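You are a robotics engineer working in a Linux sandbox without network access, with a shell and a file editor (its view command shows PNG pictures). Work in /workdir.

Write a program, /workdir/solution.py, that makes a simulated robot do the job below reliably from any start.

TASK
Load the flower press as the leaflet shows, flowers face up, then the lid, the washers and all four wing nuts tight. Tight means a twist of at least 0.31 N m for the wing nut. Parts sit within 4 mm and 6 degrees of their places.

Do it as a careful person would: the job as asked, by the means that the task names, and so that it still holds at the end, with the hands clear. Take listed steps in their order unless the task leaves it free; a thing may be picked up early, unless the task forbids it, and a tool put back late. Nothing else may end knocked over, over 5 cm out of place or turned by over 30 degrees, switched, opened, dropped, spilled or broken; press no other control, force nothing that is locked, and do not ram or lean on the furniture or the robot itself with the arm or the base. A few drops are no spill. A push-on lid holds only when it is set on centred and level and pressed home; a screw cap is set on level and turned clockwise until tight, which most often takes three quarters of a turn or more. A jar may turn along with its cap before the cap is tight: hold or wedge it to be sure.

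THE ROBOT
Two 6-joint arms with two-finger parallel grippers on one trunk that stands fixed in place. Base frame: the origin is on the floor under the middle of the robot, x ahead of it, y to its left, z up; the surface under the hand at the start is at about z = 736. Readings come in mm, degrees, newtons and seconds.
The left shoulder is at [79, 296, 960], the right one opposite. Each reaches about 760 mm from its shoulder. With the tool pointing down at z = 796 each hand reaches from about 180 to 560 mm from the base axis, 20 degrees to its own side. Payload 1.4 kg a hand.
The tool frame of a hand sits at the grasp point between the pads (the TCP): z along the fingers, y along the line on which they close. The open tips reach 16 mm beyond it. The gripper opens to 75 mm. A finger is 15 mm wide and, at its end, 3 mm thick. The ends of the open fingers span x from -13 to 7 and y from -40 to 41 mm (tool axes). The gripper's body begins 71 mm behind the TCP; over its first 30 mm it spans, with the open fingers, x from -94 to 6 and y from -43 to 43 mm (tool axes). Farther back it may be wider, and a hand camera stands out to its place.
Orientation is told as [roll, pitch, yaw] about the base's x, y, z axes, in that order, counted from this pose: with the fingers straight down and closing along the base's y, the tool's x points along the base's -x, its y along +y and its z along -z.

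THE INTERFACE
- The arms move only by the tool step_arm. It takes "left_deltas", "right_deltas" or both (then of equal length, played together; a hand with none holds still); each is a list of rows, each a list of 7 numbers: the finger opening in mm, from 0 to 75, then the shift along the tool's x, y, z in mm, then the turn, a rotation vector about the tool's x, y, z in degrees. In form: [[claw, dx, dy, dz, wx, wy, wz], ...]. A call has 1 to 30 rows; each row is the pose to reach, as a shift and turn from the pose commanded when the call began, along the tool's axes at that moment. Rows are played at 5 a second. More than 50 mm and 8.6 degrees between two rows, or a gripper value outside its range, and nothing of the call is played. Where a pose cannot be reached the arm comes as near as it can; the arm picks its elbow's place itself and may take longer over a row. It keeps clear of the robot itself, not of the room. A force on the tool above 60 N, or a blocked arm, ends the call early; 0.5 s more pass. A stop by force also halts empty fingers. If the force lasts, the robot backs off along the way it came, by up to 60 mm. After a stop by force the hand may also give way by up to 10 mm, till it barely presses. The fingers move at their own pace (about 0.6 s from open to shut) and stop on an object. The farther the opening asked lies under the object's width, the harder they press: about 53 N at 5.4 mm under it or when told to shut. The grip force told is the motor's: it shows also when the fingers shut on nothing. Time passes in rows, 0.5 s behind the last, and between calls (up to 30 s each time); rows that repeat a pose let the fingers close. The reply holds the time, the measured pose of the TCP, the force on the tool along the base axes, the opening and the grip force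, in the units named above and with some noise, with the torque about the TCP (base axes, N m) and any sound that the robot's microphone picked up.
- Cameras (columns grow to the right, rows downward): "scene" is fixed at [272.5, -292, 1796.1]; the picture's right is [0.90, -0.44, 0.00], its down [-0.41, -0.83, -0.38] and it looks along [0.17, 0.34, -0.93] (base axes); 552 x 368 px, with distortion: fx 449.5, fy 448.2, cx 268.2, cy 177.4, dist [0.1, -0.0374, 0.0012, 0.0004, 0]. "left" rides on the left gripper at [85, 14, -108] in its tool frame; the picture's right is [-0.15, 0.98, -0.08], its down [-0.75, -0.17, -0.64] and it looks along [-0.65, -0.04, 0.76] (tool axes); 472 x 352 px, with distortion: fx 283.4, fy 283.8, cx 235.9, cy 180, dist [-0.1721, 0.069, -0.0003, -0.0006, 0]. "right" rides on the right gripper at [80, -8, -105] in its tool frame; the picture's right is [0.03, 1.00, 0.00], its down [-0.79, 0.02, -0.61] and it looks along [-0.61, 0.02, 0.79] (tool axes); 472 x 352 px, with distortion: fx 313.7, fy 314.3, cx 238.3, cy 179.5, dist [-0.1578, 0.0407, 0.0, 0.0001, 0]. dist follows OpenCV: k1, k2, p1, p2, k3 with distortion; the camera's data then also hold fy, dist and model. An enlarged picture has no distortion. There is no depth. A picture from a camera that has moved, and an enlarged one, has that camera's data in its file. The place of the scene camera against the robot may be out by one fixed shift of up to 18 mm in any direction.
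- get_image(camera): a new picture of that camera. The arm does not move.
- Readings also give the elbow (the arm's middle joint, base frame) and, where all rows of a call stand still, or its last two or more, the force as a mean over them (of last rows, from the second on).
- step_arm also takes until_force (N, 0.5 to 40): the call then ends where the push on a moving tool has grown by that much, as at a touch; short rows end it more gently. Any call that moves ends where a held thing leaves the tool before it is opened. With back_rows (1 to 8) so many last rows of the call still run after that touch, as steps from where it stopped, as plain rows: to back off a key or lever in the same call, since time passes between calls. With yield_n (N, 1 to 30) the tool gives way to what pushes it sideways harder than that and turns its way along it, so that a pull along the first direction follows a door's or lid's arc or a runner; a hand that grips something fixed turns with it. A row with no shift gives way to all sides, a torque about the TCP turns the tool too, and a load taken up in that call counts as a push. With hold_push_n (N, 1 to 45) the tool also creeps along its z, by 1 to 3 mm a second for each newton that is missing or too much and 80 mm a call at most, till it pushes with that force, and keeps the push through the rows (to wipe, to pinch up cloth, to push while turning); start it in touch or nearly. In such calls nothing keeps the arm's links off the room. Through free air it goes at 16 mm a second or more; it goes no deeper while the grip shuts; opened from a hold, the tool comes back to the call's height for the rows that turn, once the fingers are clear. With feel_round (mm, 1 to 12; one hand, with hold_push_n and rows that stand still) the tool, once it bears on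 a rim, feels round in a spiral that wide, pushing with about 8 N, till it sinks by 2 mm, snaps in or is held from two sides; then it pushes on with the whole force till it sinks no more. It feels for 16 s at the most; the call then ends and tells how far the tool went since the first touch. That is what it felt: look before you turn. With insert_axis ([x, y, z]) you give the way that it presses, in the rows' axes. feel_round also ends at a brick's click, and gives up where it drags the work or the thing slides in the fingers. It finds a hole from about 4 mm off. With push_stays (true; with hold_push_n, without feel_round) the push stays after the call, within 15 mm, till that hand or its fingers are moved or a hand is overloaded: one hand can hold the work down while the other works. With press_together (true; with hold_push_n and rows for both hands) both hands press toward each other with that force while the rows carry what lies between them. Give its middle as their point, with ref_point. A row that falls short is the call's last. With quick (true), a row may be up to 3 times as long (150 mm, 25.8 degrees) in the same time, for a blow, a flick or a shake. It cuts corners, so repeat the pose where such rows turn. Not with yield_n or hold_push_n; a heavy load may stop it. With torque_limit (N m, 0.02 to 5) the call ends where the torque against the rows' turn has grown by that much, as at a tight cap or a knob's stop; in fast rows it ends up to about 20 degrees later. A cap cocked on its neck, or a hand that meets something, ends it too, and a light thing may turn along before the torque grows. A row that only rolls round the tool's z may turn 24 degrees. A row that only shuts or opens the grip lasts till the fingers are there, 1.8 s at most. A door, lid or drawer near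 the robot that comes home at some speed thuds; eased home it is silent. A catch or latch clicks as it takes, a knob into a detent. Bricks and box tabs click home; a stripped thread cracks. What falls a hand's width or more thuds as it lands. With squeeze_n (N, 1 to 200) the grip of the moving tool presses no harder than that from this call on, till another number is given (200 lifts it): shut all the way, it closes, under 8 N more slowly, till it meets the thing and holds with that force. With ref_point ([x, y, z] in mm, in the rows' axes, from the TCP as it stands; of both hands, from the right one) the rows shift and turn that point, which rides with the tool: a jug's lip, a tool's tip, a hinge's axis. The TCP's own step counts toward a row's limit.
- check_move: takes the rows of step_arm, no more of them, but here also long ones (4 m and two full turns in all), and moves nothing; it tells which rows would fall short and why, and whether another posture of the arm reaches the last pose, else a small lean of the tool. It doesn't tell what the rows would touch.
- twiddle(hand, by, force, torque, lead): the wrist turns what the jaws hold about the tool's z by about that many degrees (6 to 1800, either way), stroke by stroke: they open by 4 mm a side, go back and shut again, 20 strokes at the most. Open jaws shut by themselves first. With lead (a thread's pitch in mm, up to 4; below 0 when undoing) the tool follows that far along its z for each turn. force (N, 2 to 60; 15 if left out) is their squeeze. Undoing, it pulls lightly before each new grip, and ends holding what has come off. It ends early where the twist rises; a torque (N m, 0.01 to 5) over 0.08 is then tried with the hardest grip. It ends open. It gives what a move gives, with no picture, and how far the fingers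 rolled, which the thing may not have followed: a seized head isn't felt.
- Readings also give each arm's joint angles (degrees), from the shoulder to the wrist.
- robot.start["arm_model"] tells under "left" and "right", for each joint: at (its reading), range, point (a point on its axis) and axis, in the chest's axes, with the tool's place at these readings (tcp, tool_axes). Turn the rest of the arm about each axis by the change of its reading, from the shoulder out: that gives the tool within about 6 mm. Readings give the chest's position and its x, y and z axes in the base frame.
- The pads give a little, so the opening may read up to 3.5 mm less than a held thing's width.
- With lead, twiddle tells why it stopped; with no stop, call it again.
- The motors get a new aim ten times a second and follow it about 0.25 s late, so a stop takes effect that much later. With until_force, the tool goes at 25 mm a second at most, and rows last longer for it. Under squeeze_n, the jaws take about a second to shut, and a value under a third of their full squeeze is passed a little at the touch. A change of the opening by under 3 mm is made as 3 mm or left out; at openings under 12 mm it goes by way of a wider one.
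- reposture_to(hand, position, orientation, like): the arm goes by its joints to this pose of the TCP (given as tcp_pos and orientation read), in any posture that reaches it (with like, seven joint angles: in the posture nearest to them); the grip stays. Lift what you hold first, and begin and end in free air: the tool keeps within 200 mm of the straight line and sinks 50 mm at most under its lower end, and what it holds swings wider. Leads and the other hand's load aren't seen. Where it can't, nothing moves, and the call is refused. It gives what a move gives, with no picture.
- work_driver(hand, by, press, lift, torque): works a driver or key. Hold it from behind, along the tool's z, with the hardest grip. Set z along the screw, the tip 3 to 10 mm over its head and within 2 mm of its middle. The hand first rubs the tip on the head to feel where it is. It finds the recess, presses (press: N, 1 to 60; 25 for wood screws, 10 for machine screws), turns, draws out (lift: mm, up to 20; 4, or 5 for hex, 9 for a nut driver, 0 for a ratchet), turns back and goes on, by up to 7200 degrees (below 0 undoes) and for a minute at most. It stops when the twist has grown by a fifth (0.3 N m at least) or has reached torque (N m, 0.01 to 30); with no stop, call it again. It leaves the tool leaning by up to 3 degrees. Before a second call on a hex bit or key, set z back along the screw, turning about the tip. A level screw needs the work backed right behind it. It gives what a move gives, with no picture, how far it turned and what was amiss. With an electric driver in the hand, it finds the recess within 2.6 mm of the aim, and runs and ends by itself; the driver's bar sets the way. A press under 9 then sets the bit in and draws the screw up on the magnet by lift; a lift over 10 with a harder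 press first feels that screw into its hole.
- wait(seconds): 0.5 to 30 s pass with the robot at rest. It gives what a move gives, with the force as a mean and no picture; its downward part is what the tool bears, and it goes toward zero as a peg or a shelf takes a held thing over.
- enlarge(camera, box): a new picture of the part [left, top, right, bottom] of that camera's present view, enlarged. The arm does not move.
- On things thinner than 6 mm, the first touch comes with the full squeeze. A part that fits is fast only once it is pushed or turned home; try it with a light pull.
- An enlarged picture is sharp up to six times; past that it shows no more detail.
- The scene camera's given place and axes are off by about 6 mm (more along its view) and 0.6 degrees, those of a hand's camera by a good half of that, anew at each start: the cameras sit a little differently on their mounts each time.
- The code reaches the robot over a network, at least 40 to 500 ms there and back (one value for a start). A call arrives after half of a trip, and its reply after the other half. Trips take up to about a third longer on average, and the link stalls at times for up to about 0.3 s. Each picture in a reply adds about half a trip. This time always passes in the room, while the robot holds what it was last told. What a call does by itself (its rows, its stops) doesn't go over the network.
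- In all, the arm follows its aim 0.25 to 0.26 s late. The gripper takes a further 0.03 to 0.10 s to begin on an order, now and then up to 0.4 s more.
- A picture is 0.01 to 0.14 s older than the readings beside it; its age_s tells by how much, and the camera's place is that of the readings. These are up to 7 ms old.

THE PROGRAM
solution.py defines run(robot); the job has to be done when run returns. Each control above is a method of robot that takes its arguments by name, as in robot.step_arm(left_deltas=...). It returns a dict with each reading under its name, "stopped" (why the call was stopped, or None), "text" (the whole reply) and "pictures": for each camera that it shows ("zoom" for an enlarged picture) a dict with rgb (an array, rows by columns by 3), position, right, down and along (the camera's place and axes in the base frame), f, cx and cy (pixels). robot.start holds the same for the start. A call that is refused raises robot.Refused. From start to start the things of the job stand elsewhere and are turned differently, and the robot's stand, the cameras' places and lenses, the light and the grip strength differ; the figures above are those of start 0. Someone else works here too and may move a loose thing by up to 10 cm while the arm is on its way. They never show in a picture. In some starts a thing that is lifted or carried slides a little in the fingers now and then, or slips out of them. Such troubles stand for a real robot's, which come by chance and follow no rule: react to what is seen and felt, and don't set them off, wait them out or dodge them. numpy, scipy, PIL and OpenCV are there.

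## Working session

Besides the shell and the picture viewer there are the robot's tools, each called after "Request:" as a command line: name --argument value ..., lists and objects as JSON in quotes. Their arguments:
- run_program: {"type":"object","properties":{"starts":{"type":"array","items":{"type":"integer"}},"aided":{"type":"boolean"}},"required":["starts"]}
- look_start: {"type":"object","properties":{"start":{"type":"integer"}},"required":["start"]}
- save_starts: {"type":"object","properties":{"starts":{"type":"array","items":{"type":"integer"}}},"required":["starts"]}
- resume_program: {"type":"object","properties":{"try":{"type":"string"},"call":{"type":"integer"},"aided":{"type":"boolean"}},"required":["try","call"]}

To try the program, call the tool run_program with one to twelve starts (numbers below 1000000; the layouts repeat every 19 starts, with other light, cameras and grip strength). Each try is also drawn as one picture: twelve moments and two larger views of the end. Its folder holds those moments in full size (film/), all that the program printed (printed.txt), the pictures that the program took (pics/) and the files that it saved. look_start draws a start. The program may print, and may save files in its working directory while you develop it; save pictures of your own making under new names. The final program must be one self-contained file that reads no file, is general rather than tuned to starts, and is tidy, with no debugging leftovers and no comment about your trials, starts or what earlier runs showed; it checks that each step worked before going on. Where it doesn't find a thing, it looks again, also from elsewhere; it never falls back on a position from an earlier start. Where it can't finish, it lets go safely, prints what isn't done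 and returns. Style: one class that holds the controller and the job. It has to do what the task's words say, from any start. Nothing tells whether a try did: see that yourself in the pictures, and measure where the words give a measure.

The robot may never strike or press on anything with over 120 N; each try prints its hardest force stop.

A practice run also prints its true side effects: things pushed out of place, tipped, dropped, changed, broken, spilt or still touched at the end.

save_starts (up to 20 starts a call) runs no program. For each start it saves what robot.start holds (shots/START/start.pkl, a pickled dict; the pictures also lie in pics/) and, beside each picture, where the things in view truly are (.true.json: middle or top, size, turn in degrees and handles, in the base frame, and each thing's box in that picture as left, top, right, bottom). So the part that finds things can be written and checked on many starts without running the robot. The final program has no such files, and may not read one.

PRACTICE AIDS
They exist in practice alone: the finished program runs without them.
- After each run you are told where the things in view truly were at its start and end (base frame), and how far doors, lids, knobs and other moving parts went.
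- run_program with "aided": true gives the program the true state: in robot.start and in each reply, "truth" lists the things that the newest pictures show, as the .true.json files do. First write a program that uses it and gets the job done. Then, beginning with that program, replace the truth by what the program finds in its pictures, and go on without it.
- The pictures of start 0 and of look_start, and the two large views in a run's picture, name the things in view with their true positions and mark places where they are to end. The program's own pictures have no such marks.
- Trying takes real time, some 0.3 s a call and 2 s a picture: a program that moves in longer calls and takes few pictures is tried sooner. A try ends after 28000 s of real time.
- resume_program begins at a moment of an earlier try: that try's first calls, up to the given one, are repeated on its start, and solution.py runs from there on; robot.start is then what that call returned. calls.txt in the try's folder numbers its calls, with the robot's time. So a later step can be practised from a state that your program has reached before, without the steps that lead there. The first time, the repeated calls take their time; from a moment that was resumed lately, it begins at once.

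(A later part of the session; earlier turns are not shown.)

```bash
cd /workdir && sed -n 1000,1450p solution.py
```

```text
        Its outline is slid over the edges in the views, in each of the given poses.
        """
        extent = norm(self.corners(thing)).max()
        pitch = np.clip(max(extent / 40, np.max(half) / 500), 0.5, 2.0)
        level = apply(stances[0], thing.parts[1].points.mean(0))[2]
        low = thing is not self.press and max(frame[2, 3] for frame in stances) < self.table + 17
        top = self.overhead(views, np.r_[thing.frame[:2, 3], level], np.add(half, 1.5 * extent), pitch,
                            low and self.press_bulk())
        image = blur(top.tone * np.float32([1, 1, 0.3]), 0.8)
        rise = cv2.Sobel(image, cv2.CV_32F, 1, 0) + 1j * cv2.Sobel(image, cv2.CV_32F, 0, 1)
        power = (np.abs(rise) ** 2).sum(2)
        field = (rise ** 2).sum(2) / (cv2.dilate(power, disc(2)) + 0.1 ** 2)
        field *= ndimage.binary_erosion(top.known, iterations=3)
        size = int(1.5 * extent / pitch)
        last, found = thing.frame, []
        for thing.frame in stances:
            points, normals = self.outline(thing, top, alone=True)
            anchor = self.project(top, np.r_[thing.frame[:2, 3], level])
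            cells = np.clip((self.project(top, points) - anchor).round().astype(int) + size, 0, 2 * size)
            kernel = np.zeros((2 * size + 1,) * 2, np.complex64)
            np.add.at(kernel, tuple(cells.T[::-1]), (normals @ [1, 1j]) ** 2 / len(points))
            score = cv2.filter2D(field.real, -1, kernel.real) + cv2.filter2D(field.imag, -1, kernel.imag)
            for row, column in np.argwhere((score == cv2.dilate(score, np.ones((9, 9)))) & (score > 0.12)):
                place = self.lift(top, [column, row], level)
                if (np.abs(place[:2] - last[:2, 3]) < half).all():
                    found.append((score[row, column], pose(thing.frame, np.r_[place[:2], thing.frame[2, 3]])))
        best = []
        for score, thing.frame in sorted(found, key=lambda pair: -pair[0]):
            if len(best) < count and not self.clashes(thing):
                if all(self.apart(thing, thing.frame, other) > 0.2 * extent for _, other in best):
                    best.append((score, thing.frame))
        thing.frame = last
        return best

    def apart(self, thing, first, second):
        """How far a thing's ends are from each other in two poses, a half turn not counted."""
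        reach = np.abs(self.corners(thing)).max(0) * [thing.kind != "washer", 0, 1]
        ends = np.array([reach, [0, 0, 0], reach * [-1, 1, 1]])
        return min(norm(apply(first, ends) - apply(second, order)).max() for order in (ends, ends[::-1]))

    # ------------------------------------------------------------------ the leaflet

    CELL = np.array([86.0, 79.0])

    def read_leaflet(self):
        """The faces of the cards from the bottom of the stack up."""
        for (arm, y), distance in product(((self.left, 100), (self.right, 0)), (520, 560)):
            self.peer(arm, np.array([830, y, self.table + 135]), distance, 0, 54)
            likeness, sheet = self.find_leaflet(self.look(arm))
            self.peer(arm, np.array([830, y, self.table + 215]), distance, 0, 54)
            cells = [sheet @ pose(None, [*self.CELL * divmod(step - 1, 5), 0]) for step in (3, 5, 7)]
            corners = [(*self.CELL * corner, 0) for corner in product((0, 1), repeat=2)]
            pink, yellow = np.array([self.read_cell(self.look(arm, apply(cell, corners)), cell) for cell in cells]).T
            lead = min(np.diff(np.sort(pink))[-1], np.diff(np.sort(yellow))[-1])
            if likeness > 0.55 and lead > 0.07 and pink.argmax() != yellow.argmax():
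                flowers = [{pink.argmax(): "daisy", yellow.argmax(): "pansy"}.get(k, "fern") for k in range(3)]
                return ["spacer"] + [face for flower in flowers for face in (flower, "spacer")]
        raise RuntimeError("the leaflet could not be read")

    def find_leaflet(self, view):
        """How well the leaflet's brown drawings are matched, and the pose of its first cell's corner."""
        pitch = 3.0
        pattern = np.zeros((self.CELL * [3, 5] / pitch).astype(int), np.float32)
        drawings = [(self.CELL * divmod(k, 5) + [56, 40], [19, 28], 0.4) for k in range(11)]
        for middle, half, depth in drawings + [([217, 158], [28, 40], 1), ([218, 315], [34, 56], 1)]:
            pattern[tuple(slice(int((m - h) / pitch), int((m + h) / pitch)) for m, h in zip(middle, half))] = depth
        warmth = self.tone(view) @ np.float32([1, -1, 0]) + 0.25
        found = []
        for x, yaw in product(range(600, 860, 20), range(-20, 21, 5)):
            turn = spin(yaw) @ rot([0, 120, 0]) @ np.diag([1, -1, -1])
            plane = pose(turn, [x, 50, self.table]) @ pose(None, [-330, -420, 0])
            flat = self.rectify(view, plane, (120, 280), pitch, warmth)
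            _, score, _, (column, row) = cv2.minMaxLoc(cv2.matchTemplate(flat, pattern, cv2.TM_CCOEFF_NORMED))
            found.append((score, plane @ pose(None, [row * pitch, column * pitch, 0])))
        return max(found, key=lambda pair: pair[0])

    def read_cell(self, view, cell):
        """How pink the pinkest and how yellow the yellowest patch in a cell's drawing is."""
        points = apply(cell, list(product(range(25, 60), range(5, 75), [0])))
        seen = self.in_sight(view, points)
        if seen.mean() < 0.7:
            return np.nan, np.nan
        tone = self.sample(blur(self.tone(view), 2), self.project(view, points[seen]))
        red, blue, _ = (tone - np.median(tone[tone[:, 2] >= np.percentile(tone[:, 2], 75)], axis=0)).T
        return np.percentile(red + blue, 94), np.percentile(-blue - 0.5 * red, 94)

    # ------------------------------------------------------------------ finding things

    KIT = {"lid": 1, "base": 1, "card": 7, "nut": 4, "washer": 4}
    DOUBTFUL = 4
    WORKPLACE = np.array([460.0, 60.0]), np.array([320.0, 540.0])

    def survey(self, rows, arms):
        """Pictures of the table from above, in rows at these distances from the robot."""
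        views = []
        for arm in arms:
            columns = range(530, 50, -90) if arm is self.left else range(0, -400, -95)
            for number, x in enumerate(rows):
                for y in columns[::(-1) ** number]:
                    self.peer(arm, np.array([x, y, self.table]), 340, 90)
                    views.append(self.look(arm))
        return views

    def loose(self, kind):
        return [thing for thing in self.things if thing.kind == kind]

    def lacks(self, kind):
        """Whether a part of a kind is unaccounted for; one that escaped many grasps may not be what it seems."""
        sure = [thing for thing in self.loose(kind) if len(thing.tried) < self.DOUBTFUL]
        return len(sure) + len(self.on_press(kind)) < self.KIT[kind]

    def find_trays(self, views):
        """The two blue trays, the left one first."""
        top = self.overhead(views, np.array([480, 60, self.table + self.TRAY_TOP]), (320, 580), 2.0)
        blue = blur(top.tone[..., 1] - top.tone[..., 0], 0.7)
        level = 0.6 * np.percentile(blue[top.known], 93)
        found = []
        for contour in cv2.findContours((blue > level).astype(np.uint8), cv2.RETR_EXTERNAL, cv2.CHAIN_APPROX_NONE)[0]:
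            box = cv2.minAreaRect(contour)
            if 105 < min(box[1]) and max(box[1]) < 175:
                corners = self.lift(top, cv2.boxPoints(box), self.table + self.TRAY_TOP)
                frame = pose(spin(wrap(bearing(corners[1] - corners[0]), 90)), np.r_[corners.mean(0)[:2], self.table])
                found.append(self.make_tray(frame, *np.ptp(apply(inverse(frame), corners), axis=0)[:2]))
        return sorted(found, key=lambda tray: -tray.frame[1, 3])

    def guesses(self, kind, views):
        """Things of a kind that the pictures may show anywhere on the table, the likeliest first."""
        middle, half = self.WORKPLACE
        if kind == "nut":
            top = self.overhead(views, np.r_[middle, self.table + 8], half, 1.5, self.press_bulk())
            yellow = -blur(top.tone[..., 1], 1)
            yellow -= np.maximum(cv2.morphologyEx(yellow, cv2.MORPH_OPEN, disc(9)), -0.25)
            mass = blur(np.maximum(yellow - 0.08, 0) * (top.tone[..., 0] > -0.15), 5)
            peaks = np.argwhere((mass == cv2.dilate(mass, disc(9))) & (mass > 0.015))
            places = self.lift(top, peaks[np.argsort(-mass[tuple(peaks.T)]), ::-1], self.table + 8)
            return [self.make_thing(kind, pose(None, place - 8 * UP)) for place in places if place[0] < 655][:16]
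        thing = self.make_thing(kind, pose(None, np.r_[middle, self.table + self.TRAY_TOP * (kind != "base")]))
        stances = [pose(spin(yaw), thing.frame[:3, 3]) for yaw in range(0, 180, 180 if kind == "washer" else 4)]
        found, unsized = [], kind in ("lid", "card") and not self.press
        for score, frame in self.scan(thing, views, stances, half, 6 + 3 * self.KIT[kind]):
            thing = self.make_thing(kind, frame)
            corners = apply(frame, self.corners(thing))
            best = sorted(views, key=lambda view: norm(view.frame[:3, 3] - frame[:3, 3])
                          - 200 * self.in_sight(view, corners).mean())
            found.append((score + self.fit(thing, best[:2], [3, 3, 1, 0, 0, 3, 0.02 * unsized]), thing))
        return [thing for merit, thing in sorted(found, key=lambda pair: -pair[0]) if merit > 0.7]

    def clashes(self, thing):
        """Whether a thing would be where another is known to be."""
        place = self.middle(thing)
        room = {"nut": -3, "washer": -3, "card": max(12 - lean(thing.frame) / 2, 0)}.get(thing.kind, 25)
        for other in self.things if thing is self.press else self.others(thing):
            if other is thing or (thing is self.press and other.frame[2, 3] > self.table + 17):
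                continue
            if other.kind == "tray" and thing.kind != "base":
                continue
            if other.kind in ("nut", "washer"):
                if thing.kind in ("nut", "washer") and norm((self.middle(other) - place)[:2]) < 11:
                    return True
            elif self.outside(other, place) < room:
                above = {"base": np.inf, "lid": 22 if other.kind == "base" else 12}.get(thing.kind, 0.5)
                if place[2] < self.top_of(other) + above:
                    return True
        return thing.kind == "card" and lean(thing.frame) < 30 and self.pierced(thing)

    def pierced(self, card):
        """Whether a stud would pass through a card."""
        if not self.press:
            return False
        rods = np.array([(x, y, z) for x, y in self.STUDS for z in range(20, 68, 2)]) * self.scale
        local = apply(inverse(card.frame) @ self.press.frame, rods)
        return (np.abs(local - 2 * UP) < [53, 18, 2]).all(1).any()

    def stances(self, thing, heights):
        """Poses in which a thing may rest at its place, on ground of these heights."""
        step = {"washer": 180, "nut": 12}.get(thing.kind, 4)
        turns = [spin(yaw) @ rot([tilt, 0, 0]) @ spin(roll)
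                 for tilt, roll in thing.rests for yaw in range(0, 360 if tilt else 180, step)]
        return [self.resting(thing, turn, np.r_[self.middle(thing)[:2], height]) for height in heights for turn in turns]

    def resting(self, thing, turn, place):
        """The pose in which a thing, turned so, has its middle above a place and its lowest point level with it."""
        corners = self.corners(thing) @ turn.T
        return pose(turn, place - np.r_[(corners.min(0) + corners.max(0))[:2] / 2, corners[:, 2].min()])

    def underside(self, thing):
        """The height of the ground on which a thing rests."""
        lowest = apply(thing.frame, self.corners(thing))[:, 2].min()
        return min(self.grounds(thing), key=lambda height: abs(height - lowest))

    def grounds(self, thing):
        """The heights at which a thing may have come to rest at its place."""
        heights, bare = [], True
        for other in self.others(thing) if thing.kind not in ("base", "tray") else []:
            beyond = self.outside(other, self.middle(thing))
            if other.kind == "tray" and beyond < 5:
                levels = {"nut": [self.TRAY_FLOOR], "washer": [self.TRAY_TOP, self.TRAY_FLOOR]}
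                heights += [self.table + level for level in levels.get(thing.kind, [self.TRAY_TOP])]
                bare &= beyond > -5
            elif other.kind in ("base", "lid", "card") and beyond < 0:
                heights.append(self.top_of(other))
        return heights + [self.table] * bool(bare)

    @staticmethod
    def top_of(thing):
        return apply(thing.frame, thing.parts[1].points * thing.scale)[:, 2].mean()

    def read_face(self, card, view):
        """Which card it is, or None; turns its +x toward the flower's head or the fern's tip.

        A blotter that lies face down is told from a spacer by the colour of its paper.
        """
        def detail(image):
            fine, coarse = (blur(image * seen, sigma) / (blur(seen, sigma) + 1e-6) for sigma in (2.5, 5))
            return np.float32(np.tanh(8 * (fine - coarse)) * seen)

        top = self.overhead([view], self.middle(card), 70, 1.0)
        x, y = np.mgrid[-56:57, -22:23]
        pixels = self.project(top, apply(card.frame, np.dstack([x, y, 0 * x + self.CARD]) * card.scale))
        seen, tone = self.sample(1.0 * top.known, pixels)[..., 0].round(), self.sample(top.tone, pixels)
        if seen.mean() < 0.6:
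            return None
        leaves = 1.0 * (np.hypot((x + 11.5 + 8.5 * np.sign(y)) / 1.4, np.abs(y) - 8) < 5)
        petals = np.abs(np.hypot(x - 33, y) - 9.5) < 5.5
        drawings = {"daisy": leaves - petals / 2, "pansy": leaves + petals, "fern": (x > -37) & (9 * np.abs(y) < 52 - x)}
        darkness = np.pad(detail(-tone[..., 2]), 6)
        likeness, face, way = max(
            (cv2.matchTemplate(darkness, detail(drawing[::way, ::way]), cv2.TM_CCORR_NORMED).max(), face, way)
            for face, drawing in drawings.items() for way in (1, -1))
        colours = tone[seen > 0][:, :2]
        paper = np.median(colours, axis=0)
        if likeness > 0.58:
            card.frame = card.frame @ pose(spin(90 - 90 * way))
        else:
            _, face = min([(0.2, "spacer")] + [(norm(known - paper), face) for face, known in self.papers.items()])
            if "spacer" in (face, card.face) or not self.press:
                face, plain = "spacer", paper[0] > paper[1]
            else:
                plain = card.face_down or np.linalg.norm(darkness) < 6
            if not plain or np.percentile(norm(colours - paper), 92) > 0.2:
                return None
        card.face_down = likeness <= 0.58 and face != "spacer"
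        self.papers.setdefault(face, paper)
        return face

    def looks_right(self, thing, view):
        """Whether a thing has its own colour where it is taken to be."""
        if thing.kind == "card":
            face = self.read_face(thing, view)
            thing.face = thing.face or face
            return face is not None and face == thing.face
        if thing.kind not in ("nut", "washer"):
            return True
        pixels = self.project(view, apply(thing.frame, self.corners(thing)))
        blue = np.percentile(self.sample(self.tone(view), 0.8 * pixels[:, None] + 0.2 * pixels[::5])[..., 1], 15)
        return (blue < -0.2) == (thing.kind == "nut")

    def believable(self, thing, views, support):
        """Whether there is room for a thing where it was fitted and it looks right; a blank card must fit well."""
        return (not self.clashes(thing) and any(self.looks_right(thing, view) for view in views)
                and support > 0.78 * thing.face_down)

    def spot(self, thing, views, half=18, heights=None):
        """Finds a thing near its last place in close pictures; returns how well it fits, or 0 if it is not there."""
        last, found = thing.frame, [(-np.inf, 0, thing.frame, thing.face_down)]
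        small = thing.kind in ("nut", "washer")
        tilt = {"lid": 1.5, "nut": 3.0}.get(thing.kind, 0.0)
        stances = self.stances(thing, heights or [self.underside(thing)])
        for score, frame in self.scan(thing, views[:1], stances, half, 6):
            reversed_ = frame[2, 2] > 0.5 and frame[:, 0] @ last[:, 0] < 0
            thing.frame = frame @ pose(spin(180 * reversed_))
            agreeing = views[:1] + [self.aligned(view, thing) for view in views[1:]]
            support = self.fit(thing, agreeing, [2, 2, 0.3, tilt, tilt, 4], 3 if small else 5, slack=1.0)
            sure = support > max(0.58, small * (0.95 - score)) and (score > 0.3 or thing.kind != "washer")
            if sure and self.believable(thing, agreeing, support):
                doubt = norm((agreeing[-1].frame - views[-1].frame)[:3, 3]) / 100 + 0.2 * self.unlikely(thing)
                found.append((support + score - doubt, support, thing.frame, thing.face_down))
        _, support, thing.frame, thing.face_down = max(found, key=lambda entry: entry[0])
        return support

    def spot_askew(self, thing, views, half, least):
        """Finds a card or the lid leaning on something; tells whether it fits better so than a given share."""
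        found, likely = [(least, thing.frame, thing.face_down)], []
        heights = {min(self.grounds(thing)), max(self.grounds(thing))}
        if self.outside(self.press, self.middle(thing)) < half:
            heights |= {self.table + 35, self.table + 60}
        for thing.rests, count in self.ASKEW:
            likely += self.scan(thing, views[:1], self.stances(thing, heights), half, count)
        for _, thing.frame in likely:
            for reach in (12, 5):
                support = self.fit(thing, views, [3, 3, 4, 6, 6, 4], reach, slack=1.0)
            sunk = self.table - apply(thing.frame, self.corners(thing))[:, 2].min()
            if sunk < 6 and lean(thing.frame) < (78 if support > 0.83 else 35) and self.believable(thing, views, support):
                found.append((support, thing.frame, thing.face_down))
        support, thing.frame, thing.face_down = max(found, key=lambda entry: entry[0])
        thing.rests = [(0, 0)]
        return support > least

    def aligned(self, view, thing):
        """A view with its camera shifted a little, so that it shows a thing where that is taken to be."""
        for _, frame in self.scan(thing, [view], [thing.frame], 8, 1):
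            return Record(**{**vars(view), "frame": shifted(view.frame, (thing.frame - frame)[:3, 3])})
        return view

    def unlikely(self, thing):
        """Whether a washer would be level with its rail but beside it, or right at the rail but lower."""
        if thing.kind != "washer":
            return False
        x, y, z = apply(inverse(self.parts_tray.frame), thing.frame[:3, 3])
        return (abs(x - self.WASHER_RAIL) < 8 and abs(y) < 105) != (abs(z - self.TRAY_TOP) < 4)

    def close_up(self, arm, thing, margin=22):
        return self.look(arm, self.around(self.middle(thing), np.abs(self.corners(thing)[:, 0]).max() + margin))

    def inspect(self, arm, thing, half=18):
        """Looks at a thing from above and from aside; tells whether it is within a distance of its place."""
        views = []
        for yaw, slant in ((90, 0), (0, 24)):
            self.peer(arm, self.middle(thing), 265 + half, yaw, slant)
            views.append(self.close_up(arm, thing, half + 6))
        if thing.kind == "nut":
            thing.rests = self.NUT_RESTS
        heights = self.grounds(thing)
        support = self.spot(thing, views, half, heights) or self.spot(thing, views[::-1], half, heights)
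        doubtful = thing.kind in ("card", "lid") and self.press is not None and support < 0.86
        thing.askew = doubtful and self.spot_askew(thing, views, half, max(0.72, support + 0.08))
        tilt = min((tilt for tilt, _ in thing.rests), key=lambda tilt: abs(tilt - lean(thing.frame)))
        thing.rests = [rest for rest in thing.rests if rest[0] == tilt]
        return support > 0 or thing.askew

    def find_again(self, thing, half, arm=None):
        """Tells whether a loose thing is within a distance of its last place, and forgets it otherwise."""
        there = self.inspect(arm or self.nearer_arm(self.middle(thing)), thing, half)
        if not there:
            self.forget(thing)
        return there

    def forget(self, thing):
        self.things = [other for other in self.things if other is not thing]

    def nearer_arm(self, place):
        return min(self.arms, key=lambda arm: norm(place[:2] - arm.shoulder[:2]))

    def take_stock(self, kinds, rows, arms=None):
        """Looks over the table for the trays and for the missing things of these kinds."""
        views = self.survey(rows, arms or self.arms)
        for tray in self.find_trays(views):
            known = [other for other in self.loose("tray") if self.outside(other, tray.frame[:3, 3]) < 50]
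            if known:
                self.relocate(known[0], tray.frame)
            else:
                self.things.append(tray)
        for kind in kinds:
            spots = product((-52, 0, 52) if self.on_press("lid") else (-22, 22), (-22, 22))
            on_top = [self.make_thing(kind, self.press.frame @ pose(None, [x, y, 60])) for x, y in spots if self.press]
            for thing in self.guesses(kind, views) + on_top if self.lacks(kind) else []:
                if self.lacks(kind) and not self.clashes(thing):
                    there = self.inspect(self.nearer_arm(self.middle(thing)), thing, 25)
                    if there and all(norm(self.middle(other) - self.middle(thing)) > 10 for other in self.loose(kind)):
                        self.things.append(thing)
            if kind == "card" and self.loose(kind) and not self.press:
                self.rescale(np.median([card.scale for card in self.loose(kind)]) - 0.01)

    def rescale(self, scale):
        self.scale = scale
        for thing in self.things:
            if thing.kind != "tray":
                thing.scale = scale

    # ------------------------------------------------------------------ grasping

    SQUEEZE = {"card": 7, "lid": 50, "washer": 20, "nut": 25, "base": 25, "tray": 50}
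    WIDTHS = {"card": (43, 55), "lid": (19, 27), "washer": (13.5, 19), "nut": (1.2, 34), "base": (1.5, 68),
              "tray": (1.5, 7), "pinched": (1.3, 22)}
    BARRED = 200.0

    def clearance(self, tool, claw, held=None):
        """How much room the hand has beside it in a pose; its fingertips may just touch the ground."""
        hand = self.hand_at(shifted(tool, 3 * UP), claw)
        points = apply(hand.frame, self.hand_points(claw))
        room = points[:, 2].min() - self.table
        for other in self.others(held):
            near = points[self.outside(other, points) < 25]
            if len(near):
                room = min(room, self.distance(other, near), self.distance(hand, apply(other.frame, self.corners(other))))
        return room

    def strain(self, arm, tool, claw, held=None):
        """A cost for a pose that grows as reach and room get tight, and passes BARRED where they fail."""
        reach = min(self.solve(arm, shifted(tool, height * UP))[1] for height in (0, 45))
        if reach < 3:
            return 2 * self.BARRED - reach
        room = self.clearance(tool, claw, held)
        return 20 / min(reach, 25) + (10 / min(room, 5) if room > 2 else self.BARRED + 10 - 5 * room)

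    def holds(self, thing):
        """Ways to take a thing: the spot under the fingertips, the hand's yaw against the thing's,
        how far ahead of the spot the fingers are, their pitch, roll and opening, and a cost."""
        around = range(0, 360, 15)
        if thing.kind == "tray":
            rim = thing.parts[1].points[:, 0].mean()
            return [((rim, y, 5), yaw, 0, 0, 0, 26, 0) for y in (-70, 0, 70) for yaw in (-90, 90)]
        if thing.kind == "base" and any(part.kind == "lid" for part in self.fitted):
            return [((0, 0, 67), yaw, 0, pitch, 0, 45, pitch / 10) for yaw, pitch in product(around, (0, 20))]
        if thing.kind == "base":
            pairs = product((-52, 52), (0, 180), (0, 15, 30))
            return ([((x, 0, 54), yaw, 0, pitch, 0, 75, pitch / 20) for x, yaw, pitch in pairs]
                    + [((x, y, 58), yaw, 0, 35, 0, 26, 12) for x, y in self.STUDS for yaw in around[::2]])
        if thing.kind == "card":
            return self.card_holds(thing)
        if thing.kind == "lid":
            return [((0, 0, 17), yaw, 0, pitch, 0, 50, pitch / 10 + abs(wrap(yaw - 90, 180)) / 60)
                    for yaw, pitch in product(around, range(0, 45, 8))]
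        if thing.kind == "washer":
            return [((0, 0, low), yaw, 0, pitch, roll, 32, low + pitch / 5 + abs(roll) / 3)
                    for low, yaw, pitch, roll in product((-4.5, -0.4), around, range(0, 45, 8), (0, -7, 7))
                    if low < -1 or not roll]
        if lean(thing.frame) < 45:
            return [((0, 0, low), yaw, ahead, pitch, 0, 18, low / 3 + pitch / 5)
                    for (low, ahead), yaw, pitch in product(((6.5, 14), (9, 13), (11.5, 12)), (0, 180), (0, 15, 30))]
        to_stand_up = [(90, pitch, (45 - pitch) / 5) for pitch in (27, 36, 45) if lean(thing.frame) - pitch < 77]
        to_lay_better = [(yaw, pitch, 9 + pitch / 10) for yaw, pitch in product((-90, 90), (0, 20, 35))]
        by_wing_tips = [((0, 0, 13), yaw, 0, pitch, 0, claw, cost + (claw < 45))
                        for (yaw, pitch, cost), claw in product(to_stand_up + to_lay_better, (39, 45))]
        return by_wing_tips + [((0, 0, 9), yaw + half, 0, pitch, 0, 30 + abs(yaw) / 4, 18 + abs(yaw) / 5 + pitch / 10)
                               for yaw, half, pitch in product(range(-60, 61, 20), (0, 180), (0, 20, 35))]

    def card_holds(self, card):
        """A card is taken across its width, by an end to turn it over; a raised edge may be pinched by its faces."""
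        raised, side = card.frame[2, 3] > self.table + 17, np.sign(card.frame[2, 1])
        holds = [((x, 0, low), yaw, 0, pitch, 0, 68, low + pitch / 3 - 25)
                 for (x, yaw), low, pitch in product(((48, 0), (-48, 180)), (-4.5, -0.4), (-16, -24, -32))
                 if card.face_down and not raised]
        if abs(card.frame[2, 1]) > 0.35:
            ways = product((16, 21), (1, -1), (0, -15, 15, -30, 30, -40, 40), (80, 65, 50))
            holds += [((0, y * side, 2), 90 + 90 * way, ahead, 0, roll * way * side, 28, (y + abs(ahead) / 2 - roll) / 4)
                      for y, way, ahead, roll in ways]
        if card.askew:
            ways = product((-4.5, -0.4), (0, 180), (-13, 0, -26, 13, -39), (5, -10, 20, -25, 35), (68, 60))
            return holds + [((0, 0, low), yaw, ahead, pitch, 0, claw, low + abs(ahead + 13) / 5 + abs(pitch - 5) / 3)
                            for low, yaw, ahead, pitch, claw in ways]
        ways = product((1,) if raised else (-4.5, -2, -0.4), (0, 180), (5, -10, 20), (0, -3, 3))
        return holds + [((0, 0, low), yaw, -13, pitch, roll, 68, low + abs(roll) + abs(pitch - 5))
                        for low, yaw, pitch, roll in ways if low < -1 or not roll]

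    def grasp_pose(self, thing, spot, yaw, ahead, pitch, roll):
        """The tool's pose for one of a thing's holds; beside a lying nut the fingertips touch the ground."""
        if thing.askew:
            return thing.frame @ self.grasp_pose(self.make_thing(thing.kind, np.eye(4)), spot, yaw, ahead, pitch, roll)
        yaw += bearing(thing.frame[:, 0])
```

```bash
cd /workdir && sed -n 1450,1900p solution.py
```

```text
        yaw += bearing(thing.frame[:, 0])
        place = apply(thing.frame, np.multiply(spot, thing.scale)) + spin(yaw)[:, 0] * ahead
        lowest = place[2] if lean(thing.frame) < 45 else apply(thing.frame, self.corners(thing))[:, 2].min() - 0.4
        tool = self.aimed(place, yaw, pitch, roll, point=(0.5 + pitch / 18, 0, 10))
        return shifted(tool, UP * (lowest - apply(tool, [(6.5, 0, 16), (-5.5, 0, 16)])[:, 2].min()))

    def choose_grasp(self, thing, errand):
        """The best hand and grasp for a thing, or None; errand gives the cost of what follows."""
        best, least = None, self.BARRED
        for *hold, claw, cost in sorted(self.holds(thing), key=lambda hold: hold[-1]):
            tool = self.grasp_pose(thing, *hold)
            cost += 3 * thing.tried.count(hold)
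            for arm in self.arms if cost + 2.8 < least else ():
                total = cost + self.strain(arm, tool, claw)
                if total < least and thing.askew:
                    total += 2 * self.BARRED * any(self.clearance(tool, claw - way, thing) < 2 for way in (8, 16))
                if total < least:
                    total += errand(arm, thing, inverse(tool) @ thing.frame)
                if total < least:
                    best, least = Record(arm=arm, hold=hold, claw=claw), total
        return best

    def seize(self, thing, grasp):
        """Closes a hand on a thing, unless the thing is no longer where it was."""
        def goal(height=0):
            tool = self.grasp_pose(thing, *grasp.hold)
            return shifted(tool, height * (-tool[:3, 2] if thing.pinched else UP))

        def seen(reach):
            view = self.close_up(arm, thing, 10)
            slant = norm(unit(self.middle(thing) - view.frame[:3, 3])[:2])
            return self.best_fit(thing, self.nearby(thing), [view], [2, 2, 1.5 * slant ** 5, 0, 0, 3], reach) > 0.5

        arm, expected = grasp.arm, thing.frame
        thing.pinched = thing.kind == "card" and grasp.claw < self.WIDTHS["card"][0]
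        self.travel(arm, goal(35), grasp.claw)
        self.anchor(arm)
        there = seen(8) if thing.kind == "tray" or thing.askew else self.spot(thing, [self.close_up(arm, thing)])
        if not there or self.apart(thing, expected, thing.frame) > 12 or thing.frame[:, 0] @ expected[:, 0] < 0:
            return False
        self.move(arm, goal(22), goal(1), step=5)
        for attempt in range(4):
            if not seen(4):
                break
            self.settle(arm, goal(), within=0.7, angle=1.0, tries=4)
            if attempt and norm(gap(goal(), self.hand(arm))[:3]) < attempt + 0.3:
                return self.close_on(arm, thing)
        self.move(arm, shifted(self.hand(arm), 35 * UP))
        return False

    def shut(self, arm, thing):
        """Closes the fingers until they stop, as hard as suits a thing; returns their opening."""
        for rows in (4, 1, 1, 1):
            if self.opening(arm) - self.grip(arm, 0, rows, squeeze_n=self.SQUEEZE[thing.kind]) < 0.5:
                break
        return self.opening(arm)

    def close_on(self, arm, thing):
        """Shuts a hand and notes how the thing has come to sit in it; tells whether it met the thing."""
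        self.shut(arm, thing)
        middle, starts, tilt = self.middle(thing), self.nearby(thing), 5 * (thing.kind == "nut")
        if tilt:
            starts = [pose(spin(yaw), middle) @ shifted(thing.frame, -middle) for yaw in (0, -15, 15, -30, 30)]
        spread = [2, 2, 0.1 + tilt / 10, tilt, tilt, 3 + tilt]
        self.best_fit(thing, starts, [self.close_up(arm, thing, 10)], spread, 4, enough=0.85)
        thing.taken_at, thing.width = self.hand(arm), self.opening(arm)
        thing.grip = thing.first_grip = inverse(thing.taken_at) @ thing.frame
        least, most = self.WIDTHS["pinched" if thing.pinched else thing.kind]
        if least <= thing.width <= most:
            return True
        self.let_go(arm)
        return False

    def pick_up(self, thing, errand):
        """Lifts a thing; returns the arm that holds it, or None once the thing has been looked for anew."""
        grasp = self.choose_grasp(thing, errand)
        thing.tried.append(grasp and grasp.hold)
        if grasp and self.seize(thing, grasp):
            arm = grasp.arm
            arm.held, arm.load = thing, np.r_[UP * (thing.kind == "lid"), 0, 0, 0]
            check = self.feel_pinched if thing.pinched else self.see_held
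            if self.move(arm, shifted(self.hand(arm), 25 * UP), step=5) and check(arm):
                return arm
            if self.opening(arm) > 1.2:
                self.move(arm, shifted(thing.taken_at, 2 * UP), step=5)
            self.let_go(arm)
        if self.find_again(thing, 30):
            barred = thing.tried[-2:] == [None, None]
            stubborn = len(thing.tried) % 3 == 0 and self.underside(thing) < self.table + 8
            if thing.kind == "card" and thing.tried == [None]:
                self.shift_tray(self.tray_berth(self.press.frame))
            elif barred or stubborn:
                before = self.middle(thing)
                self.draw_clear(thing)
                if self.find_again(thing, 30) and norm(self.middle(thing) - before) > 8:
                    thing.tried = [None]
        return None

    def draw_clear(self, thing):
        """Draws a thing that no grasp fits into the open, with the fingertips on top of it.

        A card that is caught on a dowel is rubbed lengthwise instead, so that it drops into place.
        """
        place, last, choices = self.middle(thing), thing.frame, [(self.BARRED, None, None, None)]
        top = apply(last, [0, 0, 33]) if thing.kind == "lid" else place + 3 * UP
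        large = thing.kind in ("card", "lid")
        ways = [40 * spin(angle)[:, 0] for angle in range(0, 360, 20)]
        if thing.kind == "card" and norm((place - self.middle(self.press))[:2]) < 12:
            ways = [12 * (-1) ** len(thing.tried) * self.press.frame[:3, 0]]
        for way in ways:
            lane = place + 5 * UP * (thing.kind != "nut") + np.outer((0.3, 0.6, 1, 1.3), way)
            thing.frame, thing.askew = shifted(last, way), False
            if large:
                thing.frame = pose(spin(bearing(last[:, 0])), [*thing.frame[:2, 3], max(self.grounds(thing))])
            if min(self.distance(other, lane) for other in self.others(thing)) > 4:
                stuck, remote = self.choose_grasp(thing, lambda *_: 0) is None, abs(place[0] + way[0] - 380)
                uphill = -(way @ last[:3, 2]) * (thing.kind != "nut")
                for arm, yaw, pitch in product(self.arms, range(0, 360, 30), (0, 25, 50)):
                    tool = self.aimed(top, yaw, pitch, point=(min(pitch, 6), 0, 16))
                    cost = sum(self.strain(arm, shifted(tool, shift), 6, thing) for shift in (0, way))
                    choices.append((cost + 40 * stuck + pitch / 5 + remote / 10 + uphill / 4, arm, tool, way))
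        _, arm, tool, way = min(choices, key=lambda choice: choice[0])
        thing.frame = last
        if arm and self.travel(arm, shifted(tool, 23 * UP), 6):
            first = then = -7 * UP
            if large:
                way, first = 1.4 * way, -11 * UP
                then = first - UP * (last[2, 3] - apply(last, self.corners(thing))[:, 2].min())
            self.move(arm, *(shifted(tool, shift) for shift in (first, way + then, way + 23 * UP)), step=4)
            thing.frame = shifted(last, 0.6 * way)

    def still_holds(self, arm):
        """Whether the fingers are as far apart as when they closed on what they hold."""
        return abs(self.opening(arm) - arm.held.width) < 0.5 + 0.3 * min(arm.held.width, 10)

    def feel_pinched(self, arm):
        """Tells whether a card hangs between the fingers by its faces, and notes how."""
        card = arm.held
        x, z = np.sign(card.grip[0, 0]), np.sign(card.grip[1, 2])
        card.grip = pose(np.array([[x, 0, 0], [0, 0, z], [0, -x * z, 0]]), [card.grip[0, 3], -2 * z, 30])
        card.width = self.shut(arm, card)
        return 1.3 < card.width < 10

    def see_held(self, arm, views=None):
        """Measures how a thing sits in the fingers; tells whether it is still there, about as it was taken."""
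        thing, tool = arm.held, self.hand(arm)
        thing.frame = tool @ thing.grip
        if not self.still_holds(arm):
            return False
        views = views or [self.close_up(arm, thing, 12)]
        starts = [tool @ nudged(thing.grip, np.array([x, 0, 0, 0, pitch, 0]))
                  for pitch, x in product((0, -10, 10), (0, -2.5, 2.5, -5, 5))]
        support = self.best_fit(thing, starts, views, (2.5, 1, 2.5, 1.5, 3, 2), 4, tool)
        if support > 0.55:
            thing.grip = inverse(tool) @ thing.frame
        return support > 0.55 and norm(gap(thing.grip, thing.first_grip)[3:5]) < 25

    def let_go(self, arm):
        """Opens a hand a little and draws it up."""
        if arm.held:
            arm.held.frame = self.hand(arm) @ arm.held.grip
        self.grip(arm, min(75, max(self.opening(arm) + 12, 18)))
        arm.held, arm.load = None, np.zeros(6)
        self.move(arm, shifted(self.hand(arm), 35 * UP), step=8)

    def fetch(self, kind, face, errand, placed):
        """Gets a loose thing of a kind into a hand, unless it has fallen into its place; returns the thing.

        What has strayed onto the press is taken first.
        """
        def trouble(thing):
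            on_press = self.outside(self.press, self.middle(thing)) < 60 * thing.askew
            return thing.frame[0, 3] + 3 * lean(thing.frame) + 150 * len(thing.tried) - 1500 * on_press

        searches = 0
        for _ in range(30):
            choice = [thing for thing in self.loose(kind) if thing.face == face]
            strayed = kind == "card" and not searches and self.lacks(kind)
            if strayed or all(len(thing.tried) >= self.DOUBTFUL + 2 * searches for thing in choice):
                searches += 1
                if searches > 3:
                    break
                self.take_stock([kind], [(500,), (250, 420, 590), (300, 470)][searches - 1])
                continue
            thing = min(choice, key=trouble)
            if thing.face_down or (kind == "card" and lean(thing.frame) > 20):
                self.lay_face_up(thing)
            elif kind == "nut" and lean(thing.frame) > 45:
                self.set_aside(thing)
            elif placed(thing) or self.pick_up(thing, errand):
                return thing
        raise RuntimeError(f"no {face or kind} could be {'picked up' if choice else 'found'}")

    def lay_face_up(self, card):
        """Lets a card tip face up onto a free spot, or else lays it where it can be taken by an end."""
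        def feasible(face_down, flat, tool):
            wrist = self.chain(arm, self.solve(arm, tool)[0])[2][3:5]
            wrist = np.vstack([wrist, np.linspace(wrist[1], apply(tool, [-44, 0, -130]), 4)])
            if self.strain(arm, tool, card.width + 14, card) > 8 or self.distance(self.press, wrist) < 65:
                return False
            card.frame, card.askew, card.face_down = flat, False, face_down
            then = self.choose_grasp(card, lambda *_: 0)
            return then and (not face_down or then.hold[0][0])

        arm = self.pick_up(card, lambda arm, *_: 5 * (arm is self.right))
        if not arm:
            return
        card.tried, choices = [], []
        end, side = np.sign(inverse(card.grip)[:2, 3])
        ways = [([0, -112 * end, 0], [37 * end, 0, rise], False) for rise in (3, 20, 40) if card.face_down]
        ways.append(([0, 0, 0], [0, 0, 1], card.face_down))
        if card.width < 10:
            over = 1 if card.face_down else -1
            ways = [([side * (90 + 30 * over), 0, 0], [0, 13 * side * over, 2], False)]
        for x, y, yaw in product(range(260, 600, 25), range(-200, 450, 25), range(0, 360, 20)):
            flat = pose(spin(yaw), [x, y, self.table])
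            edge = self.footprint(card, flat)
            room = min(edge[:, 0].min() - 210, *(self.outside(other, edge).min() for other in self.others(card)))
            stretch = norm((flat[:3, 3] - arm.shoulder)[:2])
            for turn, offset, face_down in ways if room > 8 else ():
                stance = self.resting(card, spin(yaw) @ rot(turn), apply(flat, offset))
                cost = 40 * face_down + offset[2] / 4 + max(stretch - 440 + 110 * face_down, 0) / 6 - min(room, 40) / 3
                choices.append((cost + 8 * (x < 300 and abs(y) < 120), face_down, flat, stance @ inverse(card.grip)))
        choices.sort(key=lambda choice: choice[0])
        self.put_down(arm, next((choice[3] for choice in choices if feasible(*choice[1:])), card.taken_at))

    def set_aside(self, nut, reserved=()):
        """Puts a nut on a free spot near the robot, as nearly upright as the hand can turn it."""
        arm = self.pick_up(nut, lambda arm, *_: 5 * (arm is self.left))
        if arm:
            nut.tried = []
            self.put_down(arm, self.berth(arm, nut, reserved))

    def berth(self, arm, nut, reserved):
        """The tool's pose for setting a nut down; should it stay on its side, the next grasp can stand it up."""
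        def placed(tilt, yaw=0, spot=np.zeros(3)):
            return self.resting(nut, spin(yaw) @ rot([tilt, 0, 0]), spot) @ inverse(nut.grip)

        def drop(tilt):
            return max(0.0, -apply(placed(tilt), self.hand_points(44))[:, 2].min())

        def awkward(tilt):
            pitch, roll = placed(tilt)[2, :2]
            return max(0, pitch - 0.56, -pitch - 0.72, abs(roll) - 0.2, drop(tilt) / 40 - 0.1)

        tilt = min((0, 10, 20, 28, 35, 41, 96, 118), key=awkward)
        spots = np.array(list(product(range(220, 420, 20), range(-380, 400, 20), [self.table + drop(tilt) + 0.5])))
        room = np.min([self.outside(other, spots) for other in (*self.others(nut), *reserved)], axis=0)
        stretch = np.abs(norm((spots - arm.shoulder)[:, :2]) - 290)
        at_trunk = (spots[:, 0] < 290) & (np.abs(spots[:, 1]) < 190)
        merit = np.minimum(room, 55) - (stretch / 35) ** 2 - 25 * (spots[:, 1] > -130) - 25 * at_trunk
        choices = []
        for rank, spot in enumerate(spots[np.argsort(-merit)[:40:2]]):
            for yaw in range(0, 360, 15):
                cost = rank / 5 + self.strain(arm, placed(tilt, yaw, spot), 44, nut)
                if tilt > 30 and cost < self.BARRED:
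                    cost += min(self.strain(arm, self.aimed(spot + 15 * UP, yaw + 90, 45), 45, nut), 50)
                choices.append((cost, placed(tilt, yaw, spot)))
            if min(cost for cost, _ in choices) < rank + 8:
                break
        return min(choices, key=lambda pair: pair[0])[1]

    def put_down(self, arm, tool):
        """Lets go of the held thing with the hand in a pose, and looks where it has come to rest."""
        thing = arm.held
        if self.travel(arm, shifted(tool, 15 * UP)) and self.move(arm, tool, step=4):
            self.settle(arm, tool, within=(3, 3, 0.8), angle=2, tries=2)
        self.let_go(arm)
        self.find_again(thing, 50 if thing.kind == "card" else 25, arm)

    # ------------------------------------------------------------------ bringing the work within reach

    def footprint(self, thing, frame):
        half = np.abs(self.corners(thing)).max(0)
        steps = np.linspace(-1, 1, 13)
        return apply(frame, np.array([*product(steps, (-1, 1), [0]), *product((-1, 1), steps, [0])]) * half)

    def route(self, thing, goal):
        """Poses by which a thing slides to a goal, as clear of the other large things as may be."""
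        fixed = [other for other in self.others(thing) if other.kind in ("tray", "base", "lid", "card")
                 and self.outside(thing, self.middle(other)) > 0]
        whole, routes = gap(goal, thing.frame), []
        for share, aside, turn in product((0.3, 0.6, 0.9), range(-90, 91, 15), (0, 0.3, 0.7)):
            via = nudged(thing.frame, whole * np.repeat([share, turn], 3) + [0, aside, 0, 0, 0, 0])
            poses = [nudged(start, gap(end, start) * k / 8)
                     for start, end in ((thing.frame, via), (via, goal)) for k in range(1, 9)]
            prints = np.array([self.footprint(thing, frame) for frame in poses])
            room = np.min([np.full(16, 25)] + [self.outside(other, prints).min(1) for other in fixed], axis=0)
            routes.append((np.exp(-room / 6).sum() + abs(aside) / 100, poses))
        return min(routes, key=lambda pair: pair[0])[1]

    def drag(self, thing, goal):
        """Clears the way, then slides a thing toward a goal for as far as one grasp allows."""
        def reached(arm, grip):
            return [*(self.solve(arm, frame @ inverse(grip))[1] > 3 for frame in route), False].index(False)

        def in_way(nut):
            room = [self.outside(ghost, self.middle(nut)) for ghost in (thing, *swept[1:])]
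            cramped = room[-1] < 45 + lean(nut.frame) / 2 and None not in nut.tried
            return room[0] > 0 and (min(room[1:]) < 32 or cramped)

        route = self.route(thing, goal)
        swept = [Record(parts=thing.parts, scale=thing.scale, frame=frame) for frame in route]
        for _ in range(10):
            for nut in sorted(filter(in_way, self.loose("nut")), key=lambda nut: len(nut.tried))[:1]:
                self.set_aside(nut, swept)
        grasp = self.choose_grasp(thing, lambda arm, _, grip: len(route) - reached(arm, grip))
        thing.tried.append(grasp and grasp.hold)
        if grasp and self.seize(thing, grasp):
            arm = grasp.arm
            steps = route[:max(1, reached(arm, thing.grip))]
            level = [shifted(frame, UP * (thing.frame - frame)[2, 3]) for frame in steps]
            tools = [frame @ inverse(thing.grip) for frame in level]
            self.move(arm, *tools, step=8)
            for _ in range(3):
                short = gap(tools[-1], self.hand(arm))[:2]
                if norm(short) > 8 and self.opening(arm) > thing.width / 2:
                    arm.load[:2] += np.clip(0.15 * short, -5, 5)
                    self.move(arm, tools[-1], step=8)
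            arm.load = np.zeros(6)
            self.relocate(thing, self.hand(arm) @ thing.grip)
            self.let_go(arm)
            thing.tried = []

    def relocate(self, thing, frame):
        """Notes that a thing has slid to a new pose, with all that lies on it."""
        frame = pose(spin(bearing(frame[:, 0])), np.r_[frame[:2, 3], thing.frame[2, 3]])
        for other in self.others(thing):
            if other.kind not in ("tray", "base") and self.outside(thing, self.middle(other)) < 0:
                other.frame = frame @ inverse(thing.frame) @ other.frame
        thing.frame = frame

    def room_at(self, site):
        """How far the press would stand from the tray of parts and from a loose lid."""
        fixed = [thing for thing in self.things if thing.kind in ("tray", "lid") and thing is not self.card_tray]
        return min(self.outside(thing, self.footprint(self.press, site)).min() for thing in fixed)

    def loading_site(self):
        """A pose of the press in which both hands can set parts on it."""
        choices = []
        for x, y, yaw in product(range(310, 350, 5), range(-60, 130, 10), (45, 55, 62)):
            site = pose(spin(yaw), [x, y, self.table])
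            cost = 2 * abs(x - 340) + abs(y + 10) + 2 * abs(yaw - 55)
            choices.append((cost + 8 * max(22 - self.room_at(site), 0), site))
        return min(choices, key=lambda pair: pair[0])[1]

    def turning_site(self):
        """A pose of the press in which each hand can turn two nuts while the other one braces."""
        shoulders = np.where(self.STUDS[:, :1] > 0, self.left.shoulder[:2], self.right.shoulder[:2])
        choices = []
        for x, y, yaw in product(range(330, 375, 5), range(-40, 90, 10), range(100, 120, 5)):
            site, studs = pose(spin(yaw), [x, y, self.table]), self.STUDS @ spin(yaw)[:2, :2].T + [x, y]
            faults = [297 - studs[:, 0].min(), norm(studs - shoulders).max() - 460, y - 7 * (yaw - 98)]
            cost = abs(x - 355) + abs(y) / 2 + 2 * abs(yaw - 115) + 20 * np.maximum(faults, 0).sum()
            choices.append((cost + 4 * max(12 - self.room_at(site), 0), site))
        return min(choices, key=lambda pair: pair[0])[1]

    def tray_berth(self, site):
        """The nearest pose of the card tray in which all cards are in reach and the press has room."""
        tray = self.card_tray
        cards = np.array([card.frame[:3, 3] for card in self.loose("card") if self.outside(tray, card.frame[:3, 3]) < 0]
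                         + [tray.frame[:3, 3]])
        choices = []
        for x, y in product(range(-260, 1, 10), range(-150, 200, 10)):
            frame = shifted(tray.frame, [x, y, 0])
            edge = self.footprint(tray, frame)
            faults = [norm((cards + [x, y, 0] - self.left.shoulder)[:, :2]).max() - 490,
                      125 - norm(edge - site[:3, 3]).min(), 190 - edge[:, 0].min(), frame[1, 3] - 410,
                      5 * (20 - self.outside(self.press, edge).min())]
            choices.append((np.hypot(x, y) + 20 * np.maximum(faults, 0).sum(), frame))
        return min(choices, key=lambda pair: pair[0])[1]

    def shift_tray(self, goal):
        """Slides the card tray toward a pose, for as long as that brings it nearer."""
        tray, before = self.card_tray, np.inf
        for attempt in range(4):
            off = norm(self.footprint(tray, goal) - self.footprint(tray, tray.frame)).max()
            if off < 25 or (attempt > 1 and off > before - 8):
                return
            before = off
            self.drag(tray, goal)
            self.take_stock([], [tray.frame[0, 3] - 30], [self.left])

    def shift_press(self, site, placed):
        """Slides the press toward a site, with either end first, until it is placed well enough."""
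        for _ in range(7):
            if placed():
                return
            self.drag(self.press, site @ pose(spin(180 * (site[:, 0] @ self.press.frame[:, 0] < 0))))
            self.find_press()
        raise RuntimeError("the press could not be slid within reach")

    def find_press(self):
        """Finds the press again, with a hand that is free."""
        arm = self.nearer_arm(self.press.frame[:3, 3])
        arm = self.other(arm) if arm.held else arm
        if not any(self.inspect(arm, self.press, half) for half in (40, 130, 200)):
            raise RuntimeError("the press is no longer to be found")

    def measure_press(self):
        """Gets the kit's size and the press's height from pictures all around."""
        views = []
        for arm in self.arms:
            for yaw, slant in ((90, 0), (0, 30), (45, 42), (135, 18)):
                self.peer(arm, self.middle(self.press), 230, yaw, slant)
                views.append(self.close_up(arm, self.press))
        for reach in (5, 2):
            support = self.fit(self.press, views, [2, 2, 1.5, 0, 0, 2, 0.02], reach)
        if support < 0.7:
            self.press.scale, self.press.frame[2, 3] = self.scale, self.table
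            self.find_press()
        self.rescale(self.press.scale)
        return support >= 0.7

    # ------------------------------------------------------------------ loading the press

    PROBES = [(0, 0), (0, 0), (1.2, 0), (-1.2, 0), (0, 1), (0, -1), (2.4, 0), (-2.4, 0)]

    def seats(self, kind, place, face):
        """The poses on the press in which a part may end; all flowers point the same way."""
        yaws = range(0, 360, 180 if kind in ("card", "lid") else 15)
        flowers = [part for part in self.fitted if part.face not in (None, "spacer")]
        if flowers and face not in (None, "spacer"):
            yaws = [bearing(flowers[0].seat[:, 0])]
        return [pose(spin(yaw), np.multiply(place, self.scale)) for yaw in yaws]

    def install(self, kind, place, face=None):
        """Fetches a part and sets it on the press, until it is seen to sit there."""
        def best_seat(arm, thing, grip):
            claw = {"card": 60, "lid": 36, "washer": 28, "nut": 18}[kind]
            tools = [shifted(self.press.frame @ seat @ inverse(grip), 7 * UP) for seat in seats]
            costs = [self.strain(arm, tool, claw, thing) for tool in tools]
            return min(costs), seats[np.argmin(costs)]

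        def placed(thing):
            offs = [norm(gap(self.press.frame @ seat, thing.frame)) for seat in seats]
            thing.seat = seats[np.argmin(offs)]
            return min(offs) < 8 and self.sits(self.nearer_arm(self.middle(thing)), thing, 90)

        seats = self.seats(kind, place, face)
        for _ in range(7):
            part = self.fetch(kind, face, lambda *how: best_seat(*how)[0], placed)
            arm = next((arm for arm in self.arms if arm.held), None)
            if not arm or self.deliver(arm, part, best_seat(arm, part, part.grip)[1]):
                self.forget(part)
                self.fitted.append(part)
                if kind == "lid":
                    on_top = [solid(apply(part.seat, piece.points * self.scale) / self.scale) for piece in part.parts]
                    self.press.parts = on_top + self.press.parts
                return
        raise RuntimeError(f"the {face or kind} could not be set on the press")
```

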